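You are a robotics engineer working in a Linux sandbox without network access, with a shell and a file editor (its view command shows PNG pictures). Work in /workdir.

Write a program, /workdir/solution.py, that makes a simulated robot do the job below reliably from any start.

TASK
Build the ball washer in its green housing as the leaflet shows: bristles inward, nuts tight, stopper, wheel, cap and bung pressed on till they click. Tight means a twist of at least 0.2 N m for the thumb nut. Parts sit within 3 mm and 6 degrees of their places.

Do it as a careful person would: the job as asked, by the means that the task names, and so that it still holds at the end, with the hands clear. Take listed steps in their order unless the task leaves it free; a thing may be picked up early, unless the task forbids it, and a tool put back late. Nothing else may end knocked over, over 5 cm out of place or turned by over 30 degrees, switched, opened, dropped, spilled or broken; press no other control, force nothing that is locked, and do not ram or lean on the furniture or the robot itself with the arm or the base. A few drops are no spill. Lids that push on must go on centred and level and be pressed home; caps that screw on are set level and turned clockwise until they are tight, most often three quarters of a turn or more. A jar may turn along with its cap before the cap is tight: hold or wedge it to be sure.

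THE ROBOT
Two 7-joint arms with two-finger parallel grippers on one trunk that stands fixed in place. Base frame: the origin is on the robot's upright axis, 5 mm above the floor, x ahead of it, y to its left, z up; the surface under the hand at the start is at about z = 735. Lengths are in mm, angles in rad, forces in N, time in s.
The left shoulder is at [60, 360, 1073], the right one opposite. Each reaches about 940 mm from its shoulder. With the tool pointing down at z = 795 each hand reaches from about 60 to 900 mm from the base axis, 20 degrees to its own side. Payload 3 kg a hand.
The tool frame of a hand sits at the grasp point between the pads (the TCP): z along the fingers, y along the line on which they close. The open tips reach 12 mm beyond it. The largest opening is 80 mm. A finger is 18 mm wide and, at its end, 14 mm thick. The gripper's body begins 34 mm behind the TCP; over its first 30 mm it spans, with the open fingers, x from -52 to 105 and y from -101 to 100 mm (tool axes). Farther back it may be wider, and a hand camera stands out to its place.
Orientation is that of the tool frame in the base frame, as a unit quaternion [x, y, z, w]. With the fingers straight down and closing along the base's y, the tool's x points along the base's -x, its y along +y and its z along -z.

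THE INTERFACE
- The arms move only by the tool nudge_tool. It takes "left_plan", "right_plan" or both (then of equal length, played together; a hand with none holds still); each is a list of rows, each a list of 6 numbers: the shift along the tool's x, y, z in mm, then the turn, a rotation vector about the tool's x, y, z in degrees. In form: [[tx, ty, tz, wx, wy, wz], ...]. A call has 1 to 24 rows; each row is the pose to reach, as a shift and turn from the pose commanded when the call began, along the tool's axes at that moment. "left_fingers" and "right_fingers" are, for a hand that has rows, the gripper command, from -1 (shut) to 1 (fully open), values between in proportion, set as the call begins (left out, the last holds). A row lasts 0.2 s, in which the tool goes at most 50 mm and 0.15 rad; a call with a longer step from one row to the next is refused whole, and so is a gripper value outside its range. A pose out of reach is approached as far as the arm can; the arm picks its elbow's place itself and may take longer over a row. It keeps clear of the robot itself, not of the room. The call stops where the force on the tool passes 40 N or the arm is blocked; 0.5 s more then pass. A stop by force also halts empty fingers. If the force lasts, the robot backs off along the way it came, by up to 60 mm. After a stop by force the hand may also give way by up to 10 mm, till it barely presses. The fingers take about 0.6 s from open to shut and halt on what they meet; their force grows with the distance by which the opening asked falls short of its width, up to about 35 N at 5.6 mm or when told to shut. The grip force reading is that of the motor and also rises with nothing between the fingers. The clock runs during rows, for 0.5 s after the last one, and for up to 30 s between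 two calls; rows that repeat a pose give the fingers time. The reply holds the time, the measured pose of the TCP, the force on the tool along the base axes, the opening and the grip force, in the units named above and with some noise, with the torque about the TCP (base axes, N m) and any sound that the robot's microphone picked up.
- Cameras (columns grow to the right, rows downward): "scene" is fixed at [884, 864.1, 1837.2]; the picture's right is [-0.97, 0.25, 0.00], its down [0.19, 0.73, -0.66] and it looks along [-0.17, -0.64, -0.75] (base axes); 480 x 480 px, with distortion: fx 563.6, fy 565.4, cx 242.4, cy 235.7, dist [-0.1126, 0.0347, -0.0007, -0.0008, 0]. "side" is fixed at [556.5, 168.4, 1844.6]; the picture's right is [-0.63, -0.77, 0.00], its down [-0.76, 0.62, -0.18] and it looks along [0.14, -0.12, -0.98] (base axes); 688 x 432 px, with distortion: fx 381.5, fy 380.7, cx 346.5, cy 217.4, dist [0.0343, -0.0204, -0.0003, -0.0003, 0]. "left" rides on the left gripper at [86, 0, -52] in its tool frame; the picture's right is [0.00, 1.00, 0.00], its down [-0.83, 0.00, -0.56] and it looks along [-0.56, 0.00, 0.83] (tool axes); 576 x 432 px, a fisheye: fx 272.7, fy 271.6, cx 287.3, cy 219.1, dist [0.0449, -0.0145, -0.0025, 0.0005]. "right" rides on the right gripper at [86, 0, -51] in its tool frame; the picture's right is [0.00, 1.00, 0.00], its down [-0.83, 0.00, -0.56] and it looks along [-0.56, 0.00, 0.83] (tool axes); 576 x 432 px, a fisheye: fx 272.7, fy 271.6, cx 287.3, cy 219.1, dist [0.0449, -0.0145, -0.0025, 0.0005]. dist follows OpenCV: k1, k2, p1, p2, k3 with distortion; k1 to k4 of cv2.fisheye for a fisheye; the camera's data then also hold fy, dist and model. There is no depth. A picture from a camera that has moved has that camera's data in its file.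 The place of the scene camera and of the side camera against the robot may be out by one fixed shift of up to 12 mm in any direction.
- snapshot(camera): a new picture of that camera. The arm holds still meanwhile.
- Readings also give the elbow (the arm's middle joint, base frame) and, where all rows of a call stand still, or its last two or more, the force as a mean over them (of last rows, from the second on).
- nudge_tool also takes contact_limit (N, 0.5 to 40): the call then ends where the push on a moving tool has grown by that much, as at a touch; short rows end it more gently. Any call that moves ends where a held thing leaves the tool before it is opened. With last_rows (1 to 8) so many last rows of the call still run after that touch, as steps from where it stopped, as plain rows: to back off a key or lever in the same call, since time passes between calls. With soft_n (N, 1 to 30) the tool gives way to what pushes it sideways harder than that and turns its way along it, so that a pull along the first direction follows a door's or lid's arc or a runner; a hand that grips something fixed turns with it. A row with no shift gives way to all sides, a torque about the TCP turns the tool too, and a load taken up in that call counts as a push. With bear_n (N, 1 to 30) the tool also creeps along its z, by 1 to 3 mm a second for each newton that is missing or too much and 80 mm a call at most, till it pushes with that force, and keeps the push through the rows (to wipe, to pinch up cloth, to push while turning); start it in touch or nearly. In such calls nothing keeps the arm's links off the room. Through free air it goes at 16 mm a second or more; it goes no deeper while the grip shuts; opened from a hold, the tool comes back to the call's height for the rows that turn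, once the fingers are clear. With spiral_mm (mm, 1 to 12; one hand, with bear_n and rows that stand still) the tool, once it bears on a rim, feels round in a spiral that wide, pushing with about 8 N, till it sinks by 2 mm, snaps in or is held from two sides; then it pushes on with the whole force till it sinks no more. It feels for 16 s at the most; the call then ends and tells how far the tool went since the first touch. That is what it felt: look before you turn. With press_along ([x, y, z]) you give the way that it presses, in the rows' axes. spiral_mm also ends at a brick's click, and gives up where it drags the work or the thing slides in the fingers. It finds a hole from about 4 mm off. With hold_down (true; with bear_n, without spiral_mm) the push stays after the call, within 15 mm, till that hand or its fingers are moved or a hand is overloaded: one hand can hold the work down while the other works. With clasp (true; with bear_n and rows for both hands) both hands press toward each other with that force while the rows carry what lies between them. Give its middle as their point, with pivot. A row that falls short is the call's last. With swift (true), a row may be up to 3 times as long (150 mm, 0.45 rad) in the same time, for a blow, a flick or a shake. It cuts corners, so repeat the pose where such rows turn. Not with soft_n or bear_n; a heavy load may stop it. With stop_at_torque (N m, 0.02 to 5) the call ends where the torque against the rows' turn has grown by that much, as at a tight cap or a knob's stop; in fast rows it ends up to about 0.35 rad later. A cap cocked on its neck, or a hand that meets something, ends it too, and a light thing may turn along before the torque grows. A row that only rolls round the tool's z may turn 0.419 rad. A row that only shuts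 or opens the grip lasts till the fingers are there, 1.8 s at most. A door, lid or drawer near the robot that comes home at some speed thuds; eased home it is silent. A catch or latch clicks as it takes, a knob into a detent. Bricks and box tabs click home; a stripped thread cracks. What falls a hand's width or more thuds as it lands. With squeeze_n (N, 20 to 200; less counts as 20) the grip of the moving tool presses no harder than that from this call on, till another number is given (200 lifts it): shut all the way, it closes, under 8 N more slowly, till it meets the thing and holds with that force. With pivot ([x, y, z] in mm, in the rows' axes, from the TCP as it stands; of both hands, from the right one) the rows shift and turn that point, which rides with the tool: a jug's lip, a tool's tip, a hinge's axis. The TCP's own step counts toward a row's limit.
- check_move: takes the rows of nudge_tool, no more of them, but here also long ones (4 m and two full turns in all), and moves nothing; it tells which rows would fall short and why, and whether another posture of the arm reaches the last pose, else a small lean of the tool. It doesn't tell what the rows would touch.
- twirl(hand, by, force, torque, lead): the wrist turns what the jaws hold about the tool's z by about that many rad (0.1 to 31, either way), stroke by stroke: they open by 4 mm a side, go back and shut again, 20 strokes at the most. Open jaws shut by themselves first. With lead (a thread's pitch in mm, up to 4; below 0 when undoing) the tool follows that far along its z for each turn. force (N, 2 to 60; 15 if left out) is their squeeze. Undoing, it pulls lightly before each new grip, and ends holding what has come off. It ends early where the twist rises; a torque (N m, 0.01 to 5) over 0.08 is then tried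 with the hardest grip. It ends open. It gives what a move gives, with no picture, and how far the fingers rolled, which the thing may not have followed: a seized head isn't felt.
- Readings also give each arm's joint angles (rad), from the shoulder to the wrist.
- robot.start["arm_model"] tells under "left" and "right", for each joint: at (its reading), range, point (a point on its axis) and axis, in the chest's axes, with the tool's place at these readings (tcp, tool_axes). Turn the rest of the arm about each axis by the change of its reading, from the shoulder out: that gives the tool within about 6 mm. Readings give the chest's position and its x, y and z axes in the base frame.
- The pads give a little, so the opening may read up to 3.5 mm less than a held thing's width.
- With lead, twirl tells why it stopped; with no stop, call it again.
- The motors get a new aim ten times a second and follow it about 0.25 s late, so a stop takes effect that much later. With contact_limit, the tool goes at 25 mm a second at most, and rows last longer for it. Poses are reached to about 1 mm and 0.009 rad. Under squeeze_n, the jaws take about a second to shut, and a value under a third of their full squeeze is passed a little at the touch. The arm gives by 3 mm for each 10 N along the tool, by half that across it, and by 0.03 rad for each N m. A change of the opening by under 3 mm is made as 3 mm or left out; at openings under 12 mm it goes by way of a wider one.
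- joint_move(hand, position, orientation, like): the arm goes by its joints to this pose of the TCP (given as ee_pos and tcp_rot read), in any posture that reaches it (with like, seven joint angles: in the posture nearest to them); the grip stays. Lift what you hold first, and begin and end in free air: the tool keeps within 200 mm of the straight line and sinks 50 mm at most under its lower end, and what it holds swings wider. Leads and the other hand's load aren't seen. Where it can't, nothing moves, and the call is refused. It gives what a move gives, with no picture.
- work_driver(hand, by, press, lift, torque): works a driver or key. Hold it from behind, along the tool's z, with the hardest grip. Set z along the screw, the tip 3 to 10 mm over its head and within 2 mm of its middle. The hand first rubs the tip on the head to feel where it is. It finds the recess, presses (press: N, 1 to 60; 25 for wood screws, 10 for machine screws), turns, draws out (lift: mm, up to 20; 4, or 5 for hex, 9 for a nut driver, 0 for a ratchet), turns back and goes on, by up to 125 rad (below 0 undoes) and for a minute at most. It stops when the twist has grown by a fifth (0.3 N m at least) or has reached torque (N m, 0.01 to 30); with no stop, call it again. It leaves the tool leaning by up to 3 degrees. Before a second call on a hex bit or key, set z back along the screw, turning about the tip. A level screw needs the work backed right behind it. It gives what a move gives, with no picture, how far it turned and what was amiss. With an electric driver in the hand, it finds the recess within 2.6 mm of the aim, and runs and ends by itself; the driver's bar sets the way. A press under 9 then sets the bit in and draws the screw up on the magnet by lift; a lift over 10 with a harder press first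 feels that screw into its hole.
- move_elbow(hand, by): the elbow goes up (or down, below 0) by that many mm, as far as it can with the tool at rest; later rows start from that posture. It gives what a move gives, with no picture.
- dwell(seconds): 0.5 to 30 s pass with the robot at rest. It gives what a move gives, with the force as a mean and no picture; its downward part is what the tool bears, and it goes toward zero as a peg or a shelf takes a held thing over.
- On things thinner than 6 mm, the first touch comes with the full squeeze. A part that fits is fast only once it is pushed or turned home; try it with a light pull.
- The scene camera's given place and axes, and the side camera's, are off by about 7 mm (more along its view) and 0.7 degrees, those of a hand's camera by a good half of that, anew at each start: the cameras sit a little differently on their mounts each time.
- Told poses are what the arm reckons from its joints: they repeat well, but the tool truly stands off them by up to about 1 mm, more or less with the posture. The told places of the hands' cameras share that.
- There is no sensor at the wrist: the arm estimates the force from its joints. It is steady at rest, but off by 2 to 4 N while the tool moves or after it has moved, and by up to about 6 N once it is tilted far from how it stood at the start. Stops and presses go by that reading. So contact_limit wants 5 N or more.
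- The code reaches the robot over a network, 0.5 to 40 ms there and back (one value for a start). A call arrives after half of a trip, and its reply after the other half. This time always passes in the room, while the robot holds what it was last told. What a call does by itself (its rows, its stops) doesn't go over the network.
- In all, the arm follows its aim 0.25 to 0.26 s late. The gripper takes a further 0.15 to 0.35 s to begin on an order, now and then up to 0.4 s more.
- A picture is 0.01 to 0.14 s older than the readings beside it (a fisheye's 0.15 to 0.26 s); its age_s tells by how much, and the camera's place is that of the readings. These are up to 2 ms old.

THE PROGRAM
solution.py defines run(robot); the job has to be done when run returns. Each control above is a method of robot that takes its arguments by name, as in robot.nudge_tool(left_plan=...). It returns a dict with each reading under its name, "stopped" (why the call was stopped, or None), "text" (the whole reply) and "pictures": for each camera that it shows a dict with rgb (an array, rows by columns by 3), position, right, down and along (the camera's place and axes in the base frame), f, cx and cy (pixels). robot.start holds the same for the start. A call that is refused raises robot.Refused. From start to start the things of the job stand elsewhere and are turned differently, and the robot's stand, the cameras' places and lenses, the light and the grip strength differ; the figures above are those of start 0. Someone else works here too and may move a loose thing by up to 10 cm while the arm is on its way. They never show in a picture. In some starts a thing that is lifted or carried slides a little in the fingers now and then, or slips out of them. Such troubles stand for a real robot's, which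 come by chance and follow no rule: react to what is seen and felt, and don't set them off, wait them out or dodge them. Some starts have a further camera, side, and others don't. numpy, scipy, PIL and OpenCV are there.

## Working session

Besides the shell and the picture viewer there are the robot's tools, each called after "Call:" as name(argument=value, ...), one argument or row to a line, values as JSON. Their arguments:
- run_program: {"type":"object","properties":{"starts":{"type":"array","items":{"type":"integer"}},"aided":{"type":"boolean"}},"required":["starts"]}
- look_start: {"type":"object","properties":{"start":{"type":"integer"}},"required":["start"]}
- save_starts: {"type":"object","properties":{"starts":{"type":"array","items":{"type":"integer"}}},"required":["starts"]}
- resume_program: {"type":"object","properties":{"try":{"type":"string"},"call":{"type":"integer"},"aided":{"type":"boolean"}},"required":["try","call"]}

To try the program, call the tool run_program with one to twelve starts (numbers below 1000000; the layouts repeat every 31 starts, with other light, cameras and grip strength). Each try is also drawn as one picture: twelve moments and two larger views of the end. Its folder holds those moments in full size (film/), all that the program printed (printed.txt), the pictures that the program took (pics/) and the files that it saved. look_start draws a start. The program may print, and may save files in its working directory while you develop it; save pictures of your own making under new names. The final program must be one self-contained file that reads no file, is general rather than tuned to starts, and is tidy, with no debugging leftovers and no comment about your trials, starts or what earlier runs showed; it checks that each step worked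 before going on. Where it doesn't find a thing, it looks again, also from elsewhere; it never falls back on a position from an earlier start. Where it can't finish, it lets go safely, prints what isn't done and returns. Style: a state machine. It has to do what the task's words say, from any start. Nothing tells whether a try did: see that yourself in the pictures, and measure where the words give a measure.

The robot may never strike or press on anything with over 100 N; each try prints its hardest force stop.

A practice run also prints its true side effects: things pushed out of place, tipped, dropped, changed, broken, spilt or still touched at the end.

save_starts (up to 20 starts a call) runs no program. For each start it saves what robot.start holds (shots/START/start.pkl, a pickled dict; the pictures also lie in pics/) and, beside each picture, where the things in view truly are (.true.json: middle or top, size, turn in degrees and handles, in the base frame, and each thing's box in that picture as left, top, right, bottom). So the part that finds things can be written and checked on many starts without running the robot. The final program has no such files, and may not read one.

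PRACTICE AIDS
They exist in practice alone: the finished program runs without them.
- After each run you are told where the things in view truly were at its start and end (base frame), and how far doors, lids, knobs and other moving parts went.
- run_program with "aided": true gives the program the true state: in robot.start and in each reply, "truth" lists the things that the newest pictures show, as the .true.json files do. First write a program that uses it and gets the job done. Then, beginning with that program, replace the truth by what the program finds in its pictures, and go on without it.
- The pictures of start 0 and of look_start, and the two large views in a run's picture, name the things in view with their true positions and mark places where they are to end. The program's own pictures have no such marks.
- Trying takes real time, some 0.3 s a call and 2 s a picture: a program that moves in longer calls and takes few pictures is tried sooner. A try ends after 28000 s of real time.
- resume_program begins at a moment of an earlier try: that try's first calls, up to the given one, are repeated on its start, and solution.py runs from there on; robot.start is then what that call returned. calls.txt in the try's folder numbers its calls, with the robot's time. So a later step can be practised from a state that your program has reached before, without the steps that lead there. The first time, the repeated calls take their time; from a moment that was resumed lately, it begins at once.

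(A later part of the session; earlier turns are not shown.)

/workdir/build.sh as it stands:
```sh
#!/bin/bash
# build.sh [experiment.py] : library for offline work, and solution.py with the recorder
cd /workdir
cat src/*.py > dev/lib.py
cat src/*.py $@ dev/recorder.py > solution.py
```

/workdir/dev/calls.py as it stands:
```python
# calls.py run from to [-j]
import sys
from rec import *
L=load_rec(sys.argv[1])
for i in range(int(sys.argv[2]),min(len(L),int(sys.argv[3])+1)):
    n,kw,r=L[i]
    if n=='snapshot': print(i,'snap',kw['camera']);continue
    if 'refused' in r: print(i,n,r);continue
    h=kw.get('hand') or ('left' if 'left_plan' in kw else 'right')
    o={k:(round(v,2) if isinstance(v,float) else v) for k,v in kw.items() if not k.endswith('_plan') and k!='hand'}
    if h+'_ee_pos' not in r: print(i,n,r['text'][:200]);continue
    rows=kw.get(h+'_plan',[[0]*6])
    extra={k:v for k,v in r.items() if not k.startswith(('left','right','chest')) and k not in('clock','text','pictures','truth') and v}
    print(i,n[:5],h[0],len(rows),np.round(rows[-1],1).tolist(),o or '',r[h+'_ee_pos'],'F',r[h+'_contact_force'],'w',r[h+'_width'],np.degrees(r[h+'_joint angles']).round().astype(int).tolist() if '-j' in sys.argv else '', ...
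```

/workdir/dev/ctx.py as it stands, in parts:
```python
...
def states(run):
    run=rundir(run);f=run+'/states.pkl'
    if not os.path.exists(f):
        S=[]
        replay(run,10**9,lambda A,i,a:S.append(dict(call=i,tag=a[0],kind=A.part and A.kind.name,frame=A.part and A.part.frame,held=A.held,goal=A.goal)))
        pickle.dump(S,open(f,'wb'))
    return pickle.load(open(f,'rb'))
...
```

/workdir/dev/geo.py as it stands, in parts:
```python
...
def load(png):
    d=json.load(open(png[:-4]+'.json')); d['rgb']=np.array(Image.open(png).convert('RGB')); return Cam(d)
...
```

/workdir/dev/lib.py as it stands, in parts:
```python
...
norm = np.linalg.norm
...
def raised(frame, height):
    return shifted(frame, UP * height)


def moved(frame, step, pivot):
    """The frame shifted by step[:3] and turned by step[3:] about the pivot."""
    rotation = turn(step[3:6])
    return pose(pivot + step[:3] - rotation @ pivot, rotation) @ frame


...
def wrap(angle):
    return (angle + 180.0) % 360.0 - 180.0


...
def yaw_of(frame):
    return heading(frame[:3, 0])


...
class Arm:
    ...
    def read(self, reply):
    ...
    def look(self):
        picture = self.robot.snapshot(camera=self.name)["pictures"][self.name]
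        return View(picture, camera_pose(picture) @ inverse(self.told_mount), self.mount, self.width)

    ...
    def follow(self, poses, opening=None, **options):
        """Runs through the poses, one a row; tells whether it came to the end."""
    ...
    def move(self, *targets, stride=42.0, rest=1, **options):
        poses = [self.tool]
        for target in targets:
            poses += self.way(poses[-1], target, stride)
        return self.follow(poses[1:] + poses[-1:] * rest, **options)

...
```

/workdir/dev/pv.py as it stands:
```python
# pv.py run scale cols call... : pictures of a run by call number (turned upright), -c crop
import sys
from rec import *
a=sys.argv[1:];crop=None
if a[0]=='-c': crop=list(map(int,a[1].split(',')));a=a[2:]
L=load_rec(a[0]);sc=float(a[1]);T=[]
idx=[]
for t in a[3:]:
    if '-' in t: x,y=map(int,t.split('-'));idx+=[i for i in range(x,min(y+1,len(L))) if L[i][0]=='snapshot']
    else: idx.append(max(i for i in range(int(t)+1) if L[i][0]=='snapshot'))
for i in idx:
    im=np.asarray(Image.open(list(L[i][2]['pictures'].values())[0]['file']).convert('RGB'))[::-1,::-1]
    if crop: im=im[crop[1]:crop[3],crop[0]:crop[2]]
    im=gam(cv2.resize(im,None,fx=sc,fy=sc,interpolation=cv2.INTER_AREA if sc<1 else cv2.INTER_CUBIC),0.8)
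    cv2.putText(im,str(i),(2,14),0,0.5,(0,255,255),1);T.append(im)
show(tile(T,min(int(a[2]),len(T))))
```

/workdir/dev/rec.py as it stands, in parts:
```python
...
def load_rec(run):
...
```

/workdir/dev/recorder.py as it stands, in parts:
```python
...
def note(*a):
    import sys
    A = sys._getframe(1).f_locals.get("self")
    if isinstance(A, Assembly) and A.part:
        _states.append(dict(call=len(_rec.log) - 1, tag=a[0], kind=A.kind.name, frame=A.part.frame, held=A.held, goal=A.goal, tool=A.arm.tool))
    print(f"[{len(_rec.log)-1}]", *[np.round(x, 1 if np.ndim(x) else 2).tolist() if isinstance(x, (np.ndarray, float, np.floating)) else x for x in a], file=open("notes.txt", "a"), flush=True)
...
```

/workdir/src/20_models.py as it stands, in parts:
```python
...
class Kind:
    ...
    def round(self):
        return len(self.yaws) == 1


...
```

```bash
cd /workdir/dev && grep spiral ../runs/013_start2/notes.txt | cut -c1-300; python calls.py 013_start2 410 412 | cut -c1-420;python calls.py 013_start2 542 545 -j | cut -c1-420; python pv.py 013_start2 0.72 3 411 417 457 501 534 545; python - <<'E'
from rec import *
L=load_rec('013_start2')
for t in L[545][2]['truth']: print(t['name'],t['centre'],t['foot_top_z'],t.get('tilt'))
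E
```

```text
[412] spiral 12.52 [-0.3, -0.8, 7.2] ['the right tool went since the first touch: [-1.5, -1.9, -2.6]', 'stopped in row 10 (right hand): it sank and bears again, or is held from two sides; the co']
[544] spiral 8.56 [-1.3, -1.4, 4.5] ['the right tool went since the first touch: [0.0, 0.0, 0.0]', 'stopped in row 10 (right hand): it sank and bears again, or is held from two sides; the co']
410 nudge r 5 [-0.3, 1.0, 8.8, -0.3, 0.3, 0.0] {'contact_limit': 7} [667.8, -1.3, 830.8] F [-1.0, -1.8, -0.3] w 7.0   {'stopped': "stopped in row 5 (right hand): the force on the tool changed by as much as was asked; the commanded pose now lies on the row's line, as far along as the tool got", 'stopped in row 5 (right hand)': "the force on the tool changed by as much as was asked; the commanded pose now lies on the r
411 snap right
412 nudge r 10 [0.0, 0.0, 0.0, -0.0, -0.0, 0.0] {'bear_n': 10, 'press_along': [-0.0014812071838548415, -0.0013450962534465587, 0.9999979983686704], 'spiral_mm': 4} [666.6, -3.3, 828.2] F [-0.5, 0.6, 0.8] w 7.0   {'stopped': 'stopped in row 10 (right hand): it sank and bears again, or is held from two sides; the commanded pose is now the measured one', 'the right tool went since the first touch': [-1.5, -1.9, -2.6], '
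542 nudge r 11 [-9.4, 0.1, 20.9, -0.1, -0.3, 0.3] {'contact_limit': 7} [846.2, -20.8, 858.9] F [0.7, 0.4, -2.3] w 25.0 [17, 65, 12, 56, -19, 37, -164]  {'stopped': "stopped in row 5 (right hand): the force on the tool changed by as much as was asked; the commanded pose now lies on the row's line, as far along as the tool got", 'stopped in row 5 (right hand)': "the force on the tool changed by as much as was asked; th
543 snap right
544 nudge r 10 [0.0, 0.0, 0.0, -0.0, 0.0, 0.0] {'bear_n': 10, 'press_along': [-0.40206780927716596, 0.0022680358809271245, 0.9156070842650263], 'spiral_mm': 4} [846.2, -20.8, 858.9] F [0.9, 0.1, -1.4] w 25.0 [17, 65, 12, 57, -20, 36, -164]  {'stopped': 'stopped in row 10 (right hand): it sank and bears again, or is held from two sides; the commanded pose is now the measured one', 'the right tool went since the first 
545 snap right
floor brush [750.0, -10.0, 780.0] [766.0, 794.0] 0
stiff brush [743.0, -73.0, 798.0] [766.0, 830.0] 0
soft brush [756.0, 52.0, 798.0] [766.0, 830.0] 0
stiff brush [806.0, 16.0, 798.0] [766.0, 830.0] 0
soft brush [801.0, -47.0, 798.0] [766.0, 830.0] 0
stiff brush [698.0, 26.0, 798.0] [766.0, 830.0] 0
soft brush [692.0, -36.0, 798.0] [766.0, 830.0] 0
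rotor brush [750.0, -10.0, 838.0] [794.0, 882.0] 0
seal ring [749.0, -10.0, 806.0] [802.0, 811.0] 0
washer cover [762.0, -12.0, 832.0] [811.0, 854.0] 0
bearing bush [628.0, 168.0, 769.0] [755.0, 783.0] 0
towel post [672.0, 254.0, 805.0] [755.0, 855.0] 0
groove brush [677.0, 179.0, 794.0] [755.0, 833.0] 0
thumb nut [545.0, -52.0, 757.0] [750.0, 764.0] 0
thumb nut [848.0, -20.0, 851.0] [844.0, 858.0] 0
thumb nut [567.0, -326.0, 757.0] [750.0, 764.0] 0
```

View /workdir/v/a.png

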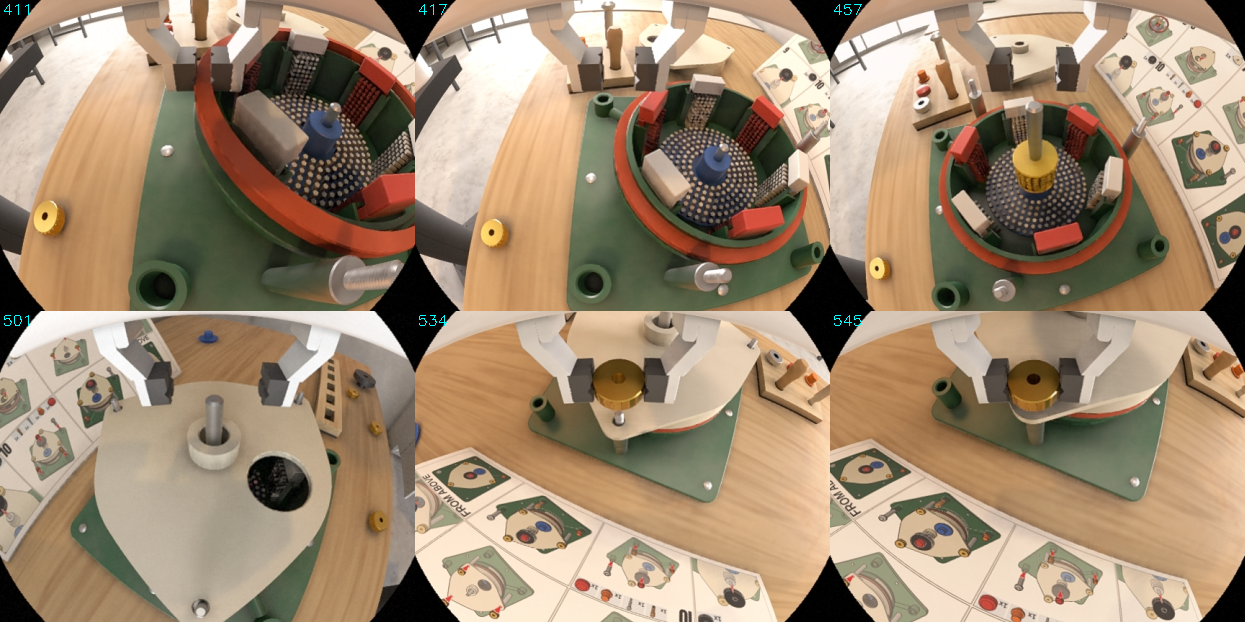

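```bash
cd /workdir && python - <<'E'
import pickle,numpy as np
S=pickle.load(open('runs/013_start2/states.pkl','rb'))[-1]
open('exp/e2.py','w').write(f"HELD=np.array({S['held'].round(4).tolist()})\n"+'''
LAST=0
def run(robot):
    arm=Arm(robot,"right")
    axis=(arm.tool@HELD)[:3,3]
    def turned(t,a): return moved(t,np.array([0,0,0,0,0,a]),axis)
    def nut():
        t=min((t for t in _rec.log[-1][2]['truth'] if 'nut' in t['name']),key=lambda t:norm(t['centre']-axis)); return t['foot_top_z'][0],t['yaw'],t.get('tilt')
    t0=arm.tool
    arm.follow([turned(raised(t0,-2),-a) for a in range(6,37,6)]+[turned(raised(t0,-2),-36)]*2,stop_at_torque=0.35)
    note(nut(),arm.force,arm.moment*100,arm.news)
    for k in range(60):
        arm.follow([arm.tool],34)
        t=raised(t0,-min(5,1+k))
        arm.move(*[turned(t,a) for a in (-24,-12,0,12,24)],rest=2)
        m0=arm.moment[2]
        arm.follow([arm.tool],0); w=arm.width; m1=arm.moment[2]; f1=arm.force
        ok=arm.follow([turned(t,24-a) for a in list(range(6,61,6))+[60]],stop_at_torque=0.35)
        note(k,nut(),w,f1,arm.force,np.array([m0,m1,arm.moment[2]])*100,arm.news,_rec.log[-1][2]['clock'])
        if not ok: break
    arm.follow([arm.tool]*3); note(arm.moment*100,yaw_of(arm.tool)-yaw_of(t))
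    arm.look()
''')
E
./build.sh exp/e2.py
```

```text
(no output)
```

Call:
resume_program(
  try="013_start2",
  call=544,
  aided=true,
)

```text
start 2: the program ran to its end; ended at 1060 s after 148 calls; force stops 0; side effects: bw nut is still touched; picture: runs/014_start2/film.png
truly, at the start (base frame, mm): floor brush middle [629.0, 386.0, 764.0], turned -102.0 degrees; stiff brush middle [633.0, -200.0, 787.0], turned -94.0 degrees; soft brush middle [626.0, -294.0, 787.0], turned -94.0 degrees; stiff brush middle [629.0, -247.0, 787.0], turned -94.0 degrees; soft brush middle [623.0, -341.0, 787.0], turned -94.0 degrees; stiff brush middle [616.0, -435.0, 787.0], turned -94.0 degrees; soft brush middle [619.0, -388.0, 787.0], turned -94.0 degrees; rotor brush middle [730.0, -435.0, 794.0], turned -97.0 degrees; seal ring middle [769.0, -281.0, 754.0], turned -95.0 degrees; washer cover middle [828.0, 263.0, 771.0], turned -96.0 degrees; bearing bush middle [628.0, 168.0, 769.0], turned -86.0 degrees; towel post middle [672.0, 254.0, 805.0], turned -86.0 degrees; groove brush middle [677.0, 179.0, 794.0], turned -86.0 degrees; thumb nut middle [545.0, -52.0, 757.0], turned -105.0 degrees; thumb nut middle [528.0, -235.0, 757.0], turned -79.0 degrees; thumb nut middle [567.0, -326.0, 757.0], turned -86.0 degrees
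truly, at the end (base frame, mm): floor brush middle [750.0, -10.0, 780.0], turned 177.0 degrees; stiff brush middle [743.0, -73.0, 798.0], turned 173.0 degrees; soft brush middle [756.0, 52.0, 798.0], turned -6.0 degrees; stiff brush middle [806.0, 16.0, 798.0], turned -65.0 degrees; soft brush middle [801.0, -47.0, 798.0], turned -126.0 degrees; stiff brush middle [698.0, 26.0, 798.0], turned 55.0 degrees; soft brush middle [692.0, -36.0, 798.0], turned 115.0 degrees; rotor brush middle [750.0, -10.0, 838.0], turned -65.0 degrees; seal ring middle [749.0, -10.0, 807.0], turned -65.0 degrees; washer cover middle [762.0, -11.0, 835.0], turned -96.0 degrees; bearing bush middle [628.0, 168.0, 769.0], turned -86.0 degrees; towel post middle [672.0, 254.0, 805.0], turned -86.0 degrees; groove brush middle [677.0, 179.0, 794.0], turned -86.0 degrees; thumb nut middle [545.0, -52.0, 757.0], turned -105.0 degrees; thumb nut middle [848.0, -20.0, 845.0], turned 69.0 degrees; thumb nut middle [567.0, -326.0, 757.0], turned -86.0 degrees
cpu 1 calls 149
```

```bash
cd /workdir && f=$(ls -d runs/* | tail -1)/notes.txt; wc -l $f; (head -12 $f; tail -8 $f) | cut -c1-230
```

```text
38 runs/014_start2/notes.txt
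[2] (844.0, 67.0, 0) [-1.9, -0.9, 2.6] [-13.0, -10.0, 5.0] []
[6] 0 (843.0, 7.0, 0) 25.0 [0.5, 1.6, -0.4] [4.0, 3.4, -6.0] [-6.0, -9.0, 13.0] [] 772.1
[10] 1 (843.0, -55.0, 0) 25.0 [0.7, -0.1, -0.4] [-0.7, -1.9, -0.4] [-1.0, 6.0, -15.0] [] 780.7
[14] 2 (843.0, -116.0, 0) 25.0 [-1.2, 0.8, -1.3] [-1.0, -0.2, -2.2] [6.0, -3.0, -8.0] [] 788.5
[18] 3 (843.0, -177.0, 0) 25.0 [0.7, 0.6, -1.0] [0.1, -0.4, -3.5] [-13.0, -13.0, -23.0] [] 796.4
[22] 4 (843.0, 123.0, 0) 24.8 [-0.4, 0.3, -3.0] [0.8, 1.3, -1.6] [-3.0, -2.0, -15.0] [] 804.6
[26] 5 (843.0, 62.0, 0) 24.8 [-0.7, 2.3, -1.5] [-0.2, 0.4, -0.2] [-22.0, -28.0, -19.0] [] 813.0
[30] 6 (842.0, 0.0, 0) 24.8 [0.4, 0.4, -1.9] [-2.0, 1.4, -1.7] [-3.0, -1.0, -19.0] [] 821.0
[34] 7 (842.0, -61.0, 0) 24.7 [0.1, 0.5, -1.9] [0.8, 5.0, -1.7] [-7.0, 1.0, -17.0] [] 828.7
[38] 8 (842.0, -123.0, 0) 24.7 [0.4, 1.1, -4.6] [6.2, 4.0, -2.4] [-1.0, 4.0, -23.0] [] 836.5
[42] 9 (842.0, 176.0, 0) 24.7 [3.2, -1.5, -2.4] [-0.3, -2.6, 1.0] [12.0, 8.0, -16.0] [] 845.2
[46] 10 (842.0, 116.0, 0) 24.7 [-0.7, 1.4, -2.9] [7.5, 3.5, -4.1] [0.0, 2.0, -10.0] [] 853.5
[122] 29 (839.0, 56.0, 0) 24.5 [0.6, -2.0, -1.9] [5.1, 1.6, -3.5] [6.0, 7.0, -18.0] [] 1009.2
[126] 30 (838.0, -4.0, 0) 24.5 [-0.2, -0.9, -1.9] [6.4, 3.8, -3.0] [-4.0, -4.0, -14.0] [] 1017.2
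[130] 31 (838.0, -64.0, 0) 24.5 [0.8, -1.0, -2.4] [8.5, 0.3, -0.6] [-8.0, -11.0, 0.0] [] 1026.0
[134] 32 (838.0, -123.0, 0) 24.5 [0.7, -2.2, -3.8] [-2.8, -2.0, -2.4] [-1.0, -1.0, 7.0] [] 1034.0
[138] 33 (838.0, 176.0, 0) 24.5 [0.2, 1.6, -1.6] [6.2, 4.5, -1.1] [4.0, -1.0, -10.0] [] 1041.9
[142] 34 (838.0, 115.0, 0) 24.5 [1.0, 0.3, -1.8] [-0.3, -0.5, -6.4] [7.0, 3.0, -5.0] [] 1051.2
[146] 35 (838.0, 69.0, 0) 24.5 [-0.5, 0.9, -0.8] [-0.5, 0.1, -4.1] [6.0, -1.0, -5.0] ['stopped in row 9 (right hand): the torque grew by the amount asked; the commanded pose is '] 1059.1
[147] [41.0, -47.0, 12.0] -23.94
```

```bash
cd /workdir/dev && python - <<'E'
from rec import *
L=load_rec('014_start2')
for i in list(range(2,100,16))+list(range(110,149,2))+[145,147]:
    r=L[i][2]
    if 'truth' not in r: continue
    print(i,[(t['name'][-5:],t['foot_top_z'],t.get('tilt')) for t in r['truth'] if t['name'] in('washer cover','seal ring') or ('nut' in t['name'] and t['centre'][0]>800)],r.get('right_ee_pos'),r.get('right_contact_force'),r.get('right_moment'))
print(L[147][2]['text'])
E
python pv.py 014_start2 1 1 148
```

```text
2 [(' ring', [802.0, 811.0], 0), ('cover', [811.0, 854.0], 0), ('b nut', [844.0, 858.0], 0)] [846.5, -20.1, 858.8] [-2.0, -0.9, 2.5] [-0.13, -0.1, 0.05]
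18 [(' ring', [802.0, 811.0], 0), ('cover', [811.0, 854.0], 0), ('b nut', [843.0, 857.0], 0)] [846.1, -20.0, 854.9] [0.1, -0.4, -3.5] [-0.02, -0.21, -0.23]
34 [(' ring', [802.0, 811.0], 0), ('cover', [811.0, 854.0], 0), ('b nut', [842.0, 856.0], 0)] [846.4, -20.2, 853.8] [0.8, 5.0, -1.7] [-0.22, -0.15, -0.17]
50 [(' ring', [802.0, 811.0], 0), ('cover', [811.0, 854.0], 0), ('b nut', [841.0, 856.0], 0)] [845.6, -20.0, 855.0] [-3.7, -3.8, -0.7] [-0.12, -0.38, 0.12]
66 [(' ring', [802.0, 811.0], 0), ('cover', [811.0, 854.0], 0), ('b nut', [841.0, 855.0], 0)] [846.5, -20.3, 854.1] [5.2, 0.0, -2.9] [-0.07, -0.24, 0.0]
82 [(' ring', [802.0, 811.0], 0), ('cover', [811.0, 854.0], 0), ('b nut', [840.0, 854.0], 0)] [847.0, -20.2, 853.7] [8.3, 3.4, -3.2] [-0.07, -0.04, -0.13]
98 [(' ring', [802.0, 811.0], 0), ('cover', [811.0, 854.0], 0), ('b nut', [840.0, 854.0], 0)] [846.1, -19.8, 853.1] [1.1, 3.8, -2.9] [-0.12, -0.1, -0.18]
110 [(' ring', [802.0, 811.0], 0), ('cover', [811.0, 854.0], 0), ('b nut', [839.0, 853.0], 0)] [847.0, -20.2, 853.7] [6.2, 2.9, -3.4] [0.04, -0.11, -0.09]
112 [(' ring', [802.0, 811.0], 0), ('cover', [811.0, 854.0], 0), ('b nut', [839.0, 853.0], 0)] [846.0, -21.5, 854.2] [-0.6, 0.7, -0.8] [0.21, -0.21, -0.22]
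114 [(' ring', [802.0, 811.0], 0), ('cover', [811.0, 854.0], 0), ('b nut', [839.0, 853.0], 0)] [845.5, -20.0, 854.0] [-1.1, 0.0, -2.4] [-0.16, -0.36, -0.23]
116 [(' ring', [802.0, 811.0], 0), ('cover', [811.0, 854.0], 0), ('b nut', [839.0, 853.0], 0)] [847.2, -21.4, 854.3] [-0.5, 1.4, -3.2] [0.05, -0.34, -0.16]
118 [(' ring', [802.0, 811.0], 0), ('cover', [811.0, 854.0], 0), ('b nut', [839.0, 853.0], 0)] [846.6, -20.1, 854.1] [7.5, 2.7, -2.3] [0.12, -0.2, 0.11]
120 [(' ring', [802.0, 811.0], 0), ('cover', [811.0, 854.0], 0), ('b nut', [839.0, 853.0], 0)] [846.4, -21.0, 853.8] [0.3, -1.9, -1.7] [0.25, -0.2, 0.06]
122 [(' ring', [802.0, 811.0], 0), ('cover', [811.0, 854.0], 0), ('b nut', [839.0, 853.0], 0)] [846.4, -20.1, 854.0] [5.1, 1.6, -3.5] [-0.16, -0.21, -0.18]
124 [(' ring', [802.0, 811.0], 0), ('cover', [811.0, 854.0], 0), ('b nut', [839.0, 853.0], 0)] [846.6, -21.2, 854.0] [-0.2, -0.8, -2.0] [0.19, -0.11, -0.04]
126 [(' ring', [802.0, 811.0], 0), ('cover', [811.0, 854.0], 0), ('b nut', [838.0, 852.0], 0)] [846.5, -20.3, 853.9] [6.4, 3.8, -3.0] [-0.2, -0.15, -0.14]
128 [(' ring', [802.0, 811.0], 0), ('cover', [811.0, 854.0], 0), ('b nut', [838.0, 852.0], 0)] [846.3, -20.7, 853.9] [0.2, -0.4, -2.4] [0.23, -0.27, -0.08]
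130 [(' ring', [802.0, 811.0], 0), ('cover', [811.0, 854.0], 0), ('b nut', [838.0, 852.0], 0)] [846.6, -20.1, 854.0] [8.5, 0.3, -0.6] [-0.03, 0.08, 0.0]
132 [(' ring', [802.0, 811.0], 0), ('cover', [811.0, 854.0], 0), ('b nut', [838.0, 852.0], 0)] [846.0, -21.7, 854.0] [0.7, -2.2, -3.9] [0.25, -0.28, -0.01]
134 [(' ring', [802.0, 811.0], 0), ('cover', [811.0, 854.0], 0), ('b nut', [838.0, 852.0], 0)] [845.8, -19.8, 854.0] [-2.8, -2.0, -2.4] [0.12, -0.39, 0.07]
136 [(' ring', [802.0, 811.0], 0), ('cover', [811.0, 854.0], 0), ('b nut', [838.0, 852.0], 0)] [847.2, -21.1, 854.4] [1.0, 0.8, -1.7] [0.03, -0.02, 0.04]
138 [(' ring', [802.0, 811.0], 0), ('cover', [811.0, 854.0], 0), ('b nut', [838.0, 852.0], 0)] [846.8, -20.2, 854.6] [6.2, 4.5, -1.1] [-0.17, -0.3, -0.1]
140 [(' ring', [802.0, 811.0], 0), ('cover', [811.0, 854.0], 0), ('b nut', [838.0, 852.0], 0)] [846.7, -21.6, 853.0] [0.8, 1.3, -2.3] [0.03, -0.2, 0.07]
142 [(' ring', [802.0, 811.0], 0), ('cover', [810.0, 857.0], 1), ('b nut', [838.0, 852.0], 0)] [846.0, -20.0, 853.1] [-0.3, -0.5, -6.4] [0.21, -0.29, -0.05]
144 [(' ring', [802.0, 811.0], 0), ('cover', [810.0, 857.0], 1), ('b nut', [838.0, 852.0], 0)] [846.2, -21.8, 853.4] [-0.3, 0.6, -0.9] [0.16, -0.27, 0.06]
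146 [(' ring', [802.0, 811.0], 0), ('cover', [810.0, 859.0], 2), ('b nut', [838.0, 852.0], 0)] [846.5, -20.3, 853.6] [-0.5, 0.1, -4.1] [0.24, -0.37, -0.05]
148 [(' ring', [802.0, 812.0], 0), ('cover', [810.0, 859.0], 2), ('b nut', [838.0, 852.0], 0)] None None None
145 [(' ring', [802.0, 811.0], 0), ('cover', [810.0, 857.0], 1), ('b nut', [838.0, 852.0], 0)] [846.0, -21.6, 853.4] [-0.1, 0.9, -0.6] [0.1, -0.1, -0.01]
147 [(' ring', [802.0, 812.0], 0), ('cover', [810.0, 859.0], 2), ('b nut', [838.0, 852.0], 0)] [846.5, -20.3, 853.6] [-2.5, -1.2, -3.8] [0.41, -0.47, 0.12]
clock: 1060.2
left_ee_pos: [430.4, 470.0, 1040.0]
left_tcp_rot: [-0.003, 1.0, 0.0, 0.003]
left_contact_force: [1.7, 0.2, -0.8]
left_mean force: [1.58, 0.19, -0.81]
left_moment: [-0.07, 0.03, -0.12]
left_width: 46.4
left_grasp_force: 0.0
left_joint angles: [-0.202, -0.464, -0.086, 2.627, -0.044, 0.974, -0.25]
left_elbow: [-8.1, 353.0, 1391.9]
right_ee_pos: [846.5, -20.3, 853.6]
right_tcp_rot: [0.976, -0.057, 0.208, 0.013]
right_contact_force: [-2.5, -1.2, -3.8]
right_mean force: [-0.57, -0.15, -3.9]
right_moment: [0.41, -0.47, 0.12]
right_width: 24.5
right_grasp_force: 36.5
right_joint angles: [0.358, 1.189, 0.161, 0.852, -0.501, 0.791, -2.334]
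right_elbow: [358.0, -234.0, 1114.9]
right joints allow a turn about the tool's z of: [4.712, -1.396]
chest position: [0.1, -0.0, 1073.0]
chest axes: [[1.0, 0.0, 0.0], [0.0, 1.0, 0.0], [0.0, 0.0, 1.0]]
```

View /workdir/v/a.png

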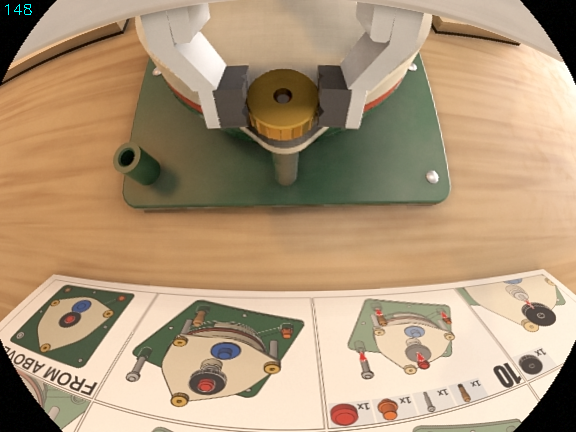

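```bash
cd /workdir && tail -3 runs/014_start2/calls.txt | cut -c1-100; head -2 runs/014_start2/calls.txt | cut -c1-100; python - <<'E'
s=open('exp/e2.py').read()
a=s.index("    t0=arm.tool")
s=s[:a]+'''    t=turned(arm.tool,24)
    def cover(): return [(t['foot_top_z'],t.get('tilt')) for t in _rec.log[-1][2]['truth'] if 'cover' in t['name']]
    for k,sq in enumerate((20,20,20,20,200,200)):
        arm.follow([arm.tool],34)
        arm.move(*[turned(t,a) for a in (-24,-12,0,12,24)],rest=2)
        arm.follow([arm.tool]*4,0,squeeze_n=sq)
        note("grip",sq,nut(),arm.width,_rec.log[-1][2]['right_grasp_force'],arm.moment*100)
        for j in range(4):
            arm.follow([turned(t,24-15*j-a) for a in (5,10,15,15,15)])
            note(k,nut(),cover(),arm.force,arm.moment*100,arm.news)
    arm.look()
'''
open('exp/e3.py','w').write(s)
E
./build.sh exp/e3.py
```

```text
690 1059.1 s nudge_tool
691 1060.2 s nudge_tool
692 1060.2 s snapshot
1 0.0 s snapshot
2 0.0 s snapshot
```

```bash
cd /workdir && ls runs | tail -3 && grep -c "squeeze_n=sq" solution.py
```

```text
012_start2
013_start2
014_start2
1
```

Call:
resume_program(
  try="014_start2",
  call=691,
  aided=true,
)

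```text
start 2: the program ran to its end; ended at 1135 s after 44 calls; force stops 0; side effects: bw nut is still touched; picture: runs/015_start2/film.png
truly, at the start (base frame, mm): floor brush middle [629.0, 386.0, 764.0], turned -102.0 degrees; stiff brush middle [633.0, -200.0, 787.0], turned -94.0 degrees; soft brush middle [626.0, -294.0, 787.0], turned -94.0 degrees; stiff brush middle [629.0, -247.0, 787.0], turned -94.0 degrees; soft brush middle [623.0, -341.0, 787.0], turned -94.0 degrees; stiff brush middle [616.0, -435.0, 787.0], turned -94.0 degrees; soft brush middle [619.0, -388.0, 787.0], turned -94.0 degrees; rotor brush middle [730.0, -435.0, 794.0], turned -97.0 degrees; seal ring middle [769.0, -281.0, 754.0], turned -95.0 degrees; washer cover middle [828.0, 263.0, 771.0], turned -96.0 degrees; bearing bush middle [628.0, 168.0, 769.0], turned -86.0 degrees; towel post middle [672.0, 254.0, 805.0], turned -86.0 degrees; groove brush middle [677.0, 179.0, 794.0], turned -86.0 degrees; thumb nut middle [545.0, -52.0, 757.0], turned -105.0 degrees; thumb nut middle [528.0, -235.0, 757.0], turned -79.0 degrees; thumb nut middle [567.0, -326.0, 757.0], turned -86.0 degrees
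truly, at the end (base frame, mm): stiff brush middle [743.0, -73.0, 798.0], turned 173.0 degrees; soft brush middle [692.0, -36.0, 798.0], turned 115.0 degrees; rotor brush middle [750.0, -10.0, 838.0], turned -65.0 degrees; seal ring middle [748.0, -11.0, 807.0], turned -65.0 degrees; washer cover middle [762.0, -11.0, 835.0], turned -95.0 degrees; bearing bush middle [628.0, 168.0, 769.0], turned -86.0 degrees; towel post middle [672.0, 254.0, 805.0], turned -86.0 degrees; groove brush middle [677.0, 179.0, 794.0], turned -86.0 degrees; thumb nut middle [545.0, -52.0, 757.0], turned -105.0 degrees; thumb nut middle [848.0, -20.0, 845.0], turned 46.0 degrees; thumb nut middle [567.0, -326.0, 757.0], turned -86.0 degrees; hatch stopper middle [927.0, -405.0, 763.0], turned -61.0 degrees; hand wheel middle [530.0, -402.0, 765.0], turned -86.0 degrees; wheel cap middle [625.0, 215.0, 771.0], turned -86.0 degrees; drain bung middle [622.0, 260.0, 774.0], turned -86.0 degrees; leaflet middle [1020.0, -23.0, 883.0], turned -96.0 degrees
cpu 0 calls 45
```

```bash
cd /workdir && cut -c1-200 runs/015_start2/notes.txt; cd dev; python - <<'E'
from rec import *
L=load_rec('015_start2')
for t in L[-1][2]['truth']: 
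    if t['name'] in('hatch stopper','hand wheel','wheel cap','drain bung','leaflet'): print({k:v for k,v in t.items() if k!='box'})
E
```

```text
[4] grip 20 (838.0, 69.0, 0) 25.4 17.2 [14.0, -25.0, -8.0]
[5] 0 (838.0, 69.0, 0) [([810.0, 859.0], 2)] [2.2, -0.3, -1.9] [10.0, -9.0, -12.0] []
[6] 0 (838.0, 68.0, 0) [([810.0, 859.0], 2)] [0.7, 0.0, -2.8] [2.0, -17.0, -21.0] []
[7] 0 (838.0, 68.0, 0) [([810.0, 859.0], 2)] [-0.9, -0.4, -3.2] [3.0, -28.0, -13.0] []
[8] 0 (838.0, 68.0, 0) [([810.0, 859.0], 2)] [3.0, 1.3, 0.2] [-27.0, -4.0, -32.0] []
[11] grip 20 (838.0, 68.0, 0) 25.4 17.9 [19.0, -38.0, -10.0]
[12] 1 (838.0, 68.0, 0) [([810.0, 859.0], 2)] [-5.5, 0.0, -3.0] [36.0, -26.0, -7.0] []
[13] 1 (838.0, 67.0, 0) [([810.0, 859.0], 2)] [-2.3, 4.8, -1.6] [-7.0, -15.0, -13.0] []
[14] 1 (838.0, 67.0, 0) [([810.0, 859.0], 2)] [-1.9, 4.1, -2.4] [2.0, -28.0, -18.0] []
[15] 1 (838.0, 66.0, 0) [([810.0, 859.0], 2)] [-2.2, 2.9, -0.6] [-13.0, -38.0, -10.0] []
[18] grip 20 (838.0, 66.0, 0) 25.4 18.3 [15.0, -27.0, 3.0]
[19] 2 (838.0, 66.0, 0) [([810.0, 859.0], 2)] [-1.6, 2.0, -2.1] [-4.0, -15.0, -15.0] []
[20] 2 (838.0, 65.0, 0) [([810.0, 859.0], 2)] [-3.2, 2.1, -3.6] [4.0, -28.0, 0.0] []
[21] 2 (838.0, 65.0, 0) [([810.0, 859.0], 2)] [-0.9, 3.8, -3.0] [-3.0, -37.0, -22.0] []
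[22] 2 (838.0, 65.0, 0) [([810.0, 859.0], 2)] [-1.0, 3.5, -1.9] [-16.0, -36.0, 0.0] []
[25] grip 20 (838.0, 65.0, 0) 25.2 16.8 [11.0, -8.0, -5.0]
[26] 3 (838.0, 65.0, 0) [([810.0, 859.0], 2)] [-1.0, 3.8, -3.8] [15.0, -13.0, 0.0] []
[27] 3 (838.0, 64.0, 0) [([810.0, 859.0], 2)] [-3.3, 4.9, -2.0] [-1.0, -41.0, 7.0] []
[28] 3 (838.0, 64.0, 0) [([810.0, 859.0], 2)] [-0.9, 5.5, -3.9] [7.0, -34.0, -26.0] []
[29] 3 (838.0, 63.0, 0) [([810.0, 859.0], 2)] [-0.3, 4.5, -3.5] [-26.0, -25.0, -5.0] []
[32] grip 200 (838.0, 63.0, 0) 24.7 36.8 [7.0, -2.0, -2.0]
[33] 4 (838.0, 62.0, 0) [([810.0, 859.0], 2)] [-3.3, 1.2, -1.4] [3.0, -13.0, 17.0] []
[34] 4 (837.0, 59.0, 0) [([810.0, 859.0], 2)] [-3.0, 4.7, -0.8] [-2.0, -49.0, 4.0] []
[35] 4 (837.0, 53.0, 0) [([810.0, 859.0], 2)] [-1.5, 5.2, -2.2] [-13.0, -33.0, 9.0] []
[36] 4 (837.0, 53.0, 0) [([810.0, 859.0], 2)] [-0.8, 4.4, -2.3] [-41.0, -35.0, -19.0] []
[39] grip 200 (837.0, 53.0, 0) 24.7 36.7 [22.0, -11.0, -9.0]
[40] 5 (837.0, 51.0, 0) [([810.0, 859.0], 2)] [-1.7, 2.9, -2.5] [-7.0, -30.0, 22.0] []
[41] 5 (837.0, 50.0, 0) [([810.0, 859.0], 2)] [-2.4, 3.7, -1.4] [4.0, -13.0, -25.0] []
[42] 5 (837.0, 47.0, 0) [([810.0, 859.0], 2)] [1.5, 6.3, -2.2] [-18.0, -5.0, -12.0] []
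[43] 5 (837.0, 46.0, 0) [([810.0, 859.0], 2)] [3.2, 5.9, -2.9] [-14.0, -16.0, -13.0] []
{'name': 'hatch stopper', 'centre': [927.0, -405.0, 763.0], 'size': [52.0, 52.0, 26.0], 'yaw': -61.0, 'tilt': 0, 'foot_top_z': [750.0, 776.0]}
{'name': 'hand wheel', 'centre': [530.0, -402.0, 765.0], 'size': [58.0, 58.0, 30.0], 'yaw': -86.0, 'tilt': 0, 'foot_top_z': [750.0, 780.0]}
{'name': 'wheel cap', 'centre': [625.0, 215.0, 771.0], 'size': [26.0, 26.0, 19.0], 'yaw': -86.0, 'tilt': 0, 'foot_top_z': [762.0, 781.0]}
{'name': 'drain bung', 'centre': [622.0, 260.0, 774.0], 'size': [23.0, 23.0, 30.0], 'yaw': -86.0, 'tilt': 0, 'foot_top_z': [759.0, 789.0]}
{'name': 'leaflet', 'centre': [1020.0, -23.0, 883.0], 'size': [420.0, 193.0, 265.0], 'yaw': -96.0, 'tilt': 0, 'foot_top_z': [750.0, 1015.0]}
```

```bash
cd /workdir/dev; python - <<'E'
from rec import *
def mt(r): 
    R=Rotation.from_quat(r['right_tcp_rot']).as_matrix();return R.T@np.array(r['right_moment'])*100
L=load_rec('014_start2')
for nm,o in (('open',3),('back',4),('grip',5),('stroke',6)):
    M=np.array([mt(L[i][2]) for i in range(o,140,4)]);print(nm,M.mean(0).round(1),M.std(0).round(1))
print([mt(L[i][2]).round() for i in (142,146,147)])
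L=load_rec('015_start2')
for i in range(2,44,7): print([int(mt(L[j][2])[2]) for j in range(i,i+7)],[int(mt(L[j][2])[0]) for j in range(i,i+7)])
L=load_rec('014_start2');print(np.array([l[2]['left_moment'] for l in L if 'left_moment' in l[2]]).std(0))
E
```

```text
open [-1.8 22.   9.4] [12.4 10.1  7.9]
back [-6.4 18.9  3.1] [13.4  9.8  9.4]
grip [-6.3 20.3  2.2] [14.1 11.7 10.2]
stroke [-5.2 20.1  9.3] [14.9 11.2  9.7]
[array([25., 21., 17.]), array([24., 34., 16.]), array([47., 42.,  8.])]
[8, 7, 5, 12, 18, 13, 19] [29, 0, -8, 0, -9, 0, -35]
[24, 5, 4, 14, 7, 18, 8] [-1, -16, -13, 16, -14, -3, -4]
[9, 7, -5, 9, 0, 20, -1] [-14, -7, -4, -15, -1, -9, -3]
[5, 15, 5, 3, -9, 27, -2] [8, 4, 0, 7, -5, -2, -17]
[12, 6, 3, -16, -8, -12, 6] [-11, -3, 2, 4, -9, -6, -32]
[6, 5, 12, -28, 23, 3, 8] [-28, 2, 4, -9, -8, -21, -12]
[0.12114743 0.0917188  0.0635926 ]
```

```bash
cd /workdir && python - <<'E'
s=open('exp/e2.py').read()
a=s.index("    t0=arm.tool")
s=s[:a]+'''    t=turned(arm.tool,24)
    for sq,lims in ((0,(0.05,0.1,0.1,0.15,0.15,0.2,0.2,0.25,0.25)),(20,(0.15,0.2,0.25,0.3,0.35,0.4)),(200,(0.25,0.3,0.35,0.4,0.45,0.5,0.6,0.7,0.8,1.0))):
      for lim in lims:
        arm.follow([arm.tool],34)
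        arm.move(*[turned(t,a) for a in np.linspace(wrap(yaw_of(arm.tool)-yaw_of(t)),24,6)[1:]],rest=2)
        if sq: arm.follow([arm.tool]*4,0,squeeze_n=sq)
        ok=arm.follow([turned(t,24-a) for a in list(range(4,61,4))+[60]],stop_at_torque=lim)
        note(sq,lim,"free" if ok else "STOP",round(24-wrap(yaw_of(arm.tool)-yaw_of(t))),nut(),[n for n in arm.news if 'torque grew' not in n])
'''
open('exp/e3.py','w').write(s)
E
./build.sh exp/e3.py
```

```text
(no output)
```

Call:
resume_program(
  try="014_start2",
  call=691,
  aided=true,
)

```text
start 2: the program ran to its end; ended at 1266 s after 92 calls; force stops 0; side effects: bw nut is still touched; picture: runs/016_start2/film.png
truly, at the start (base frame, mm): floor brush middle [629.0, 386.0, 764.0], turned -102.0 degrees; stiff brush middle [633.0, -200.0, 787.0], turned -94.0 degrees; soft brush middle [626.0, -294.0, 787.0], turned -94.0 degrees; stiff brush middle [629.0, -247.0, 787.0], turned -94.0 degrees; soft brush middle [623.0, -341.0, 787.0], turned -94.0 degrees; stiff brush middle [616.0, -435.0, 787.0], turned -94.0 degrees; soft brush middle [619.0, -388.0, 787.0], turned -94.0 degrees; rotor brush middle [730.0, -435.0, 794.0], turned -97.0 degrees; seal ring middle [769.0, -281.0, 754.0], turned -95.0 degrees; washer cover middle [828.0, 263.0, 771.0], turned -96.0 degrees; bearing bush middle [628.0, 168.0, 769.0], turned -86.0 degrees; towel post middle [672.0, 254.0, 805.0], turned -86.0 degrees; groove brush middle [677.0, 179.0, 794.0], turned -86.0 degrees; thumb nut middle [545.0, -52.0, 757.0], turned -105.0 degrees; thumb nut middle [528.0, -235.0, 757.0], turned -79.0 degrees; thumb nut middle [567.0, -326.0, 757.0], turned -86.0 degrees
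truly, at the end (base frame, mm): stiff brush middle [743.0, -73.0, 798.0], turned 173.0 degrees; soft brush middle [692.0, -36.0, 798.0], turned 115.0 degrees; rotor brush middle [750.0, -10.0, 838.0], turned -65.0 degrees; seal ring middle [748.0, -11.0, 807.0], turned -64.0 degrees; washer cover middle [762.0, -11.0, 834.0], turned -96.0 degrees; bearing bush middle [628.0, 168.0, 769.0], turned -86.0 degrees; towel post middle [672.0, 254.0, 805.0], turned -86.0 degrees; groove brush middle [677.0, 179.0, 794.0], turned -86.0 degrees; thumb nut middle [545.0, -52.0, 757.0], turned -105.0 degrees; thumb nut middle [848.0, -20.0, 845.0], turned 22.0 degrees; thumb nut middle [567.0, -326.0, 757.0], turned -86.0 degrees; hatch stopper middle [927.0, -405.0, 763.0], turned -61.0 degrees; hand wheel middle [530.0, -402.0, 765.0], turned -86.0 degrees; wheel cap middle [625.0, 215.0, 771.0], turned -86.0 degrees; drain bung middle [622.0, 260.0, 774.0], turned -86.0 degrees; leaflet middle [1020.0, -23.0, 883.0], turned -96.0 degrees
cpu 0 calls 93
```

```bash
cd /workdir && cut -c1-200 $(ls -d runs/* | tail -1)/notes.txt
```

```text
[4] 0 0.05 STOP 9 (838.0, 69.0, 0) []
[7] 0 0.1 free 60 (838.0, 71.0, 0) []
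[10] 0 0.1 free 60 (838.0, 71.0, 0) []
[13] 0 0.15 free 60 (838.0, 71.0, 0) []
[16] 0 0.15 STOP 8 (838.0, 74.0, 0) []
[19] 0 0.2 free 60 (838.0, 78.0, 0) []
[22] 0 0.2 free 60 (838.0, 79.0, 0) []
[25] 0 0.25 free 60 (838.0, 79.0, 0) []
[28] 0 0.25 free 60 (838.0, 79.0, 0) []
[32] 20 0.15 STOP 18 (838.0, 77.0, 0) []
[36] 20 0.2 STOP 17 (838.0, 74.0, 0) []
[40] 20 0.25 free 60 (838.0, 71.0, 0) []
[44] 20 0.3 STOP 59 (838.0, 69.0, 0) []
[48] 20 0.35 free 60 (838.0, 67.0, 0) []
[52] 20 0.4 free 60 (838.0, 65.0, 0) []
[56] 200 0.25 STOP 1 (838.0, 64.0, 0) []
[60] 200 0.3 STOP 33 (837.0, 55.0, 0) []
[64] 200 0.35 free 60 (837.0, 46.0, 0) []
[68] 200 0.4 free 60 (837.0, 41.0, 0) []
[72] 200 0.45 STOP 20 (837.0, 39.0, 0) []
[76] 200 0.5 free 60 (837.0, 33.0, 0) []
[80] 200 0.6 free 59 (837.0, 30.0, 0) []
[84] 200 0.7 free 60 (837.0, 27.0, 0) []
[88] 200 0.8 free 60 (837.0, 24.0, 0) []
[92] 200 1.0 free 60 (837.0, 22.0, 0) []
```

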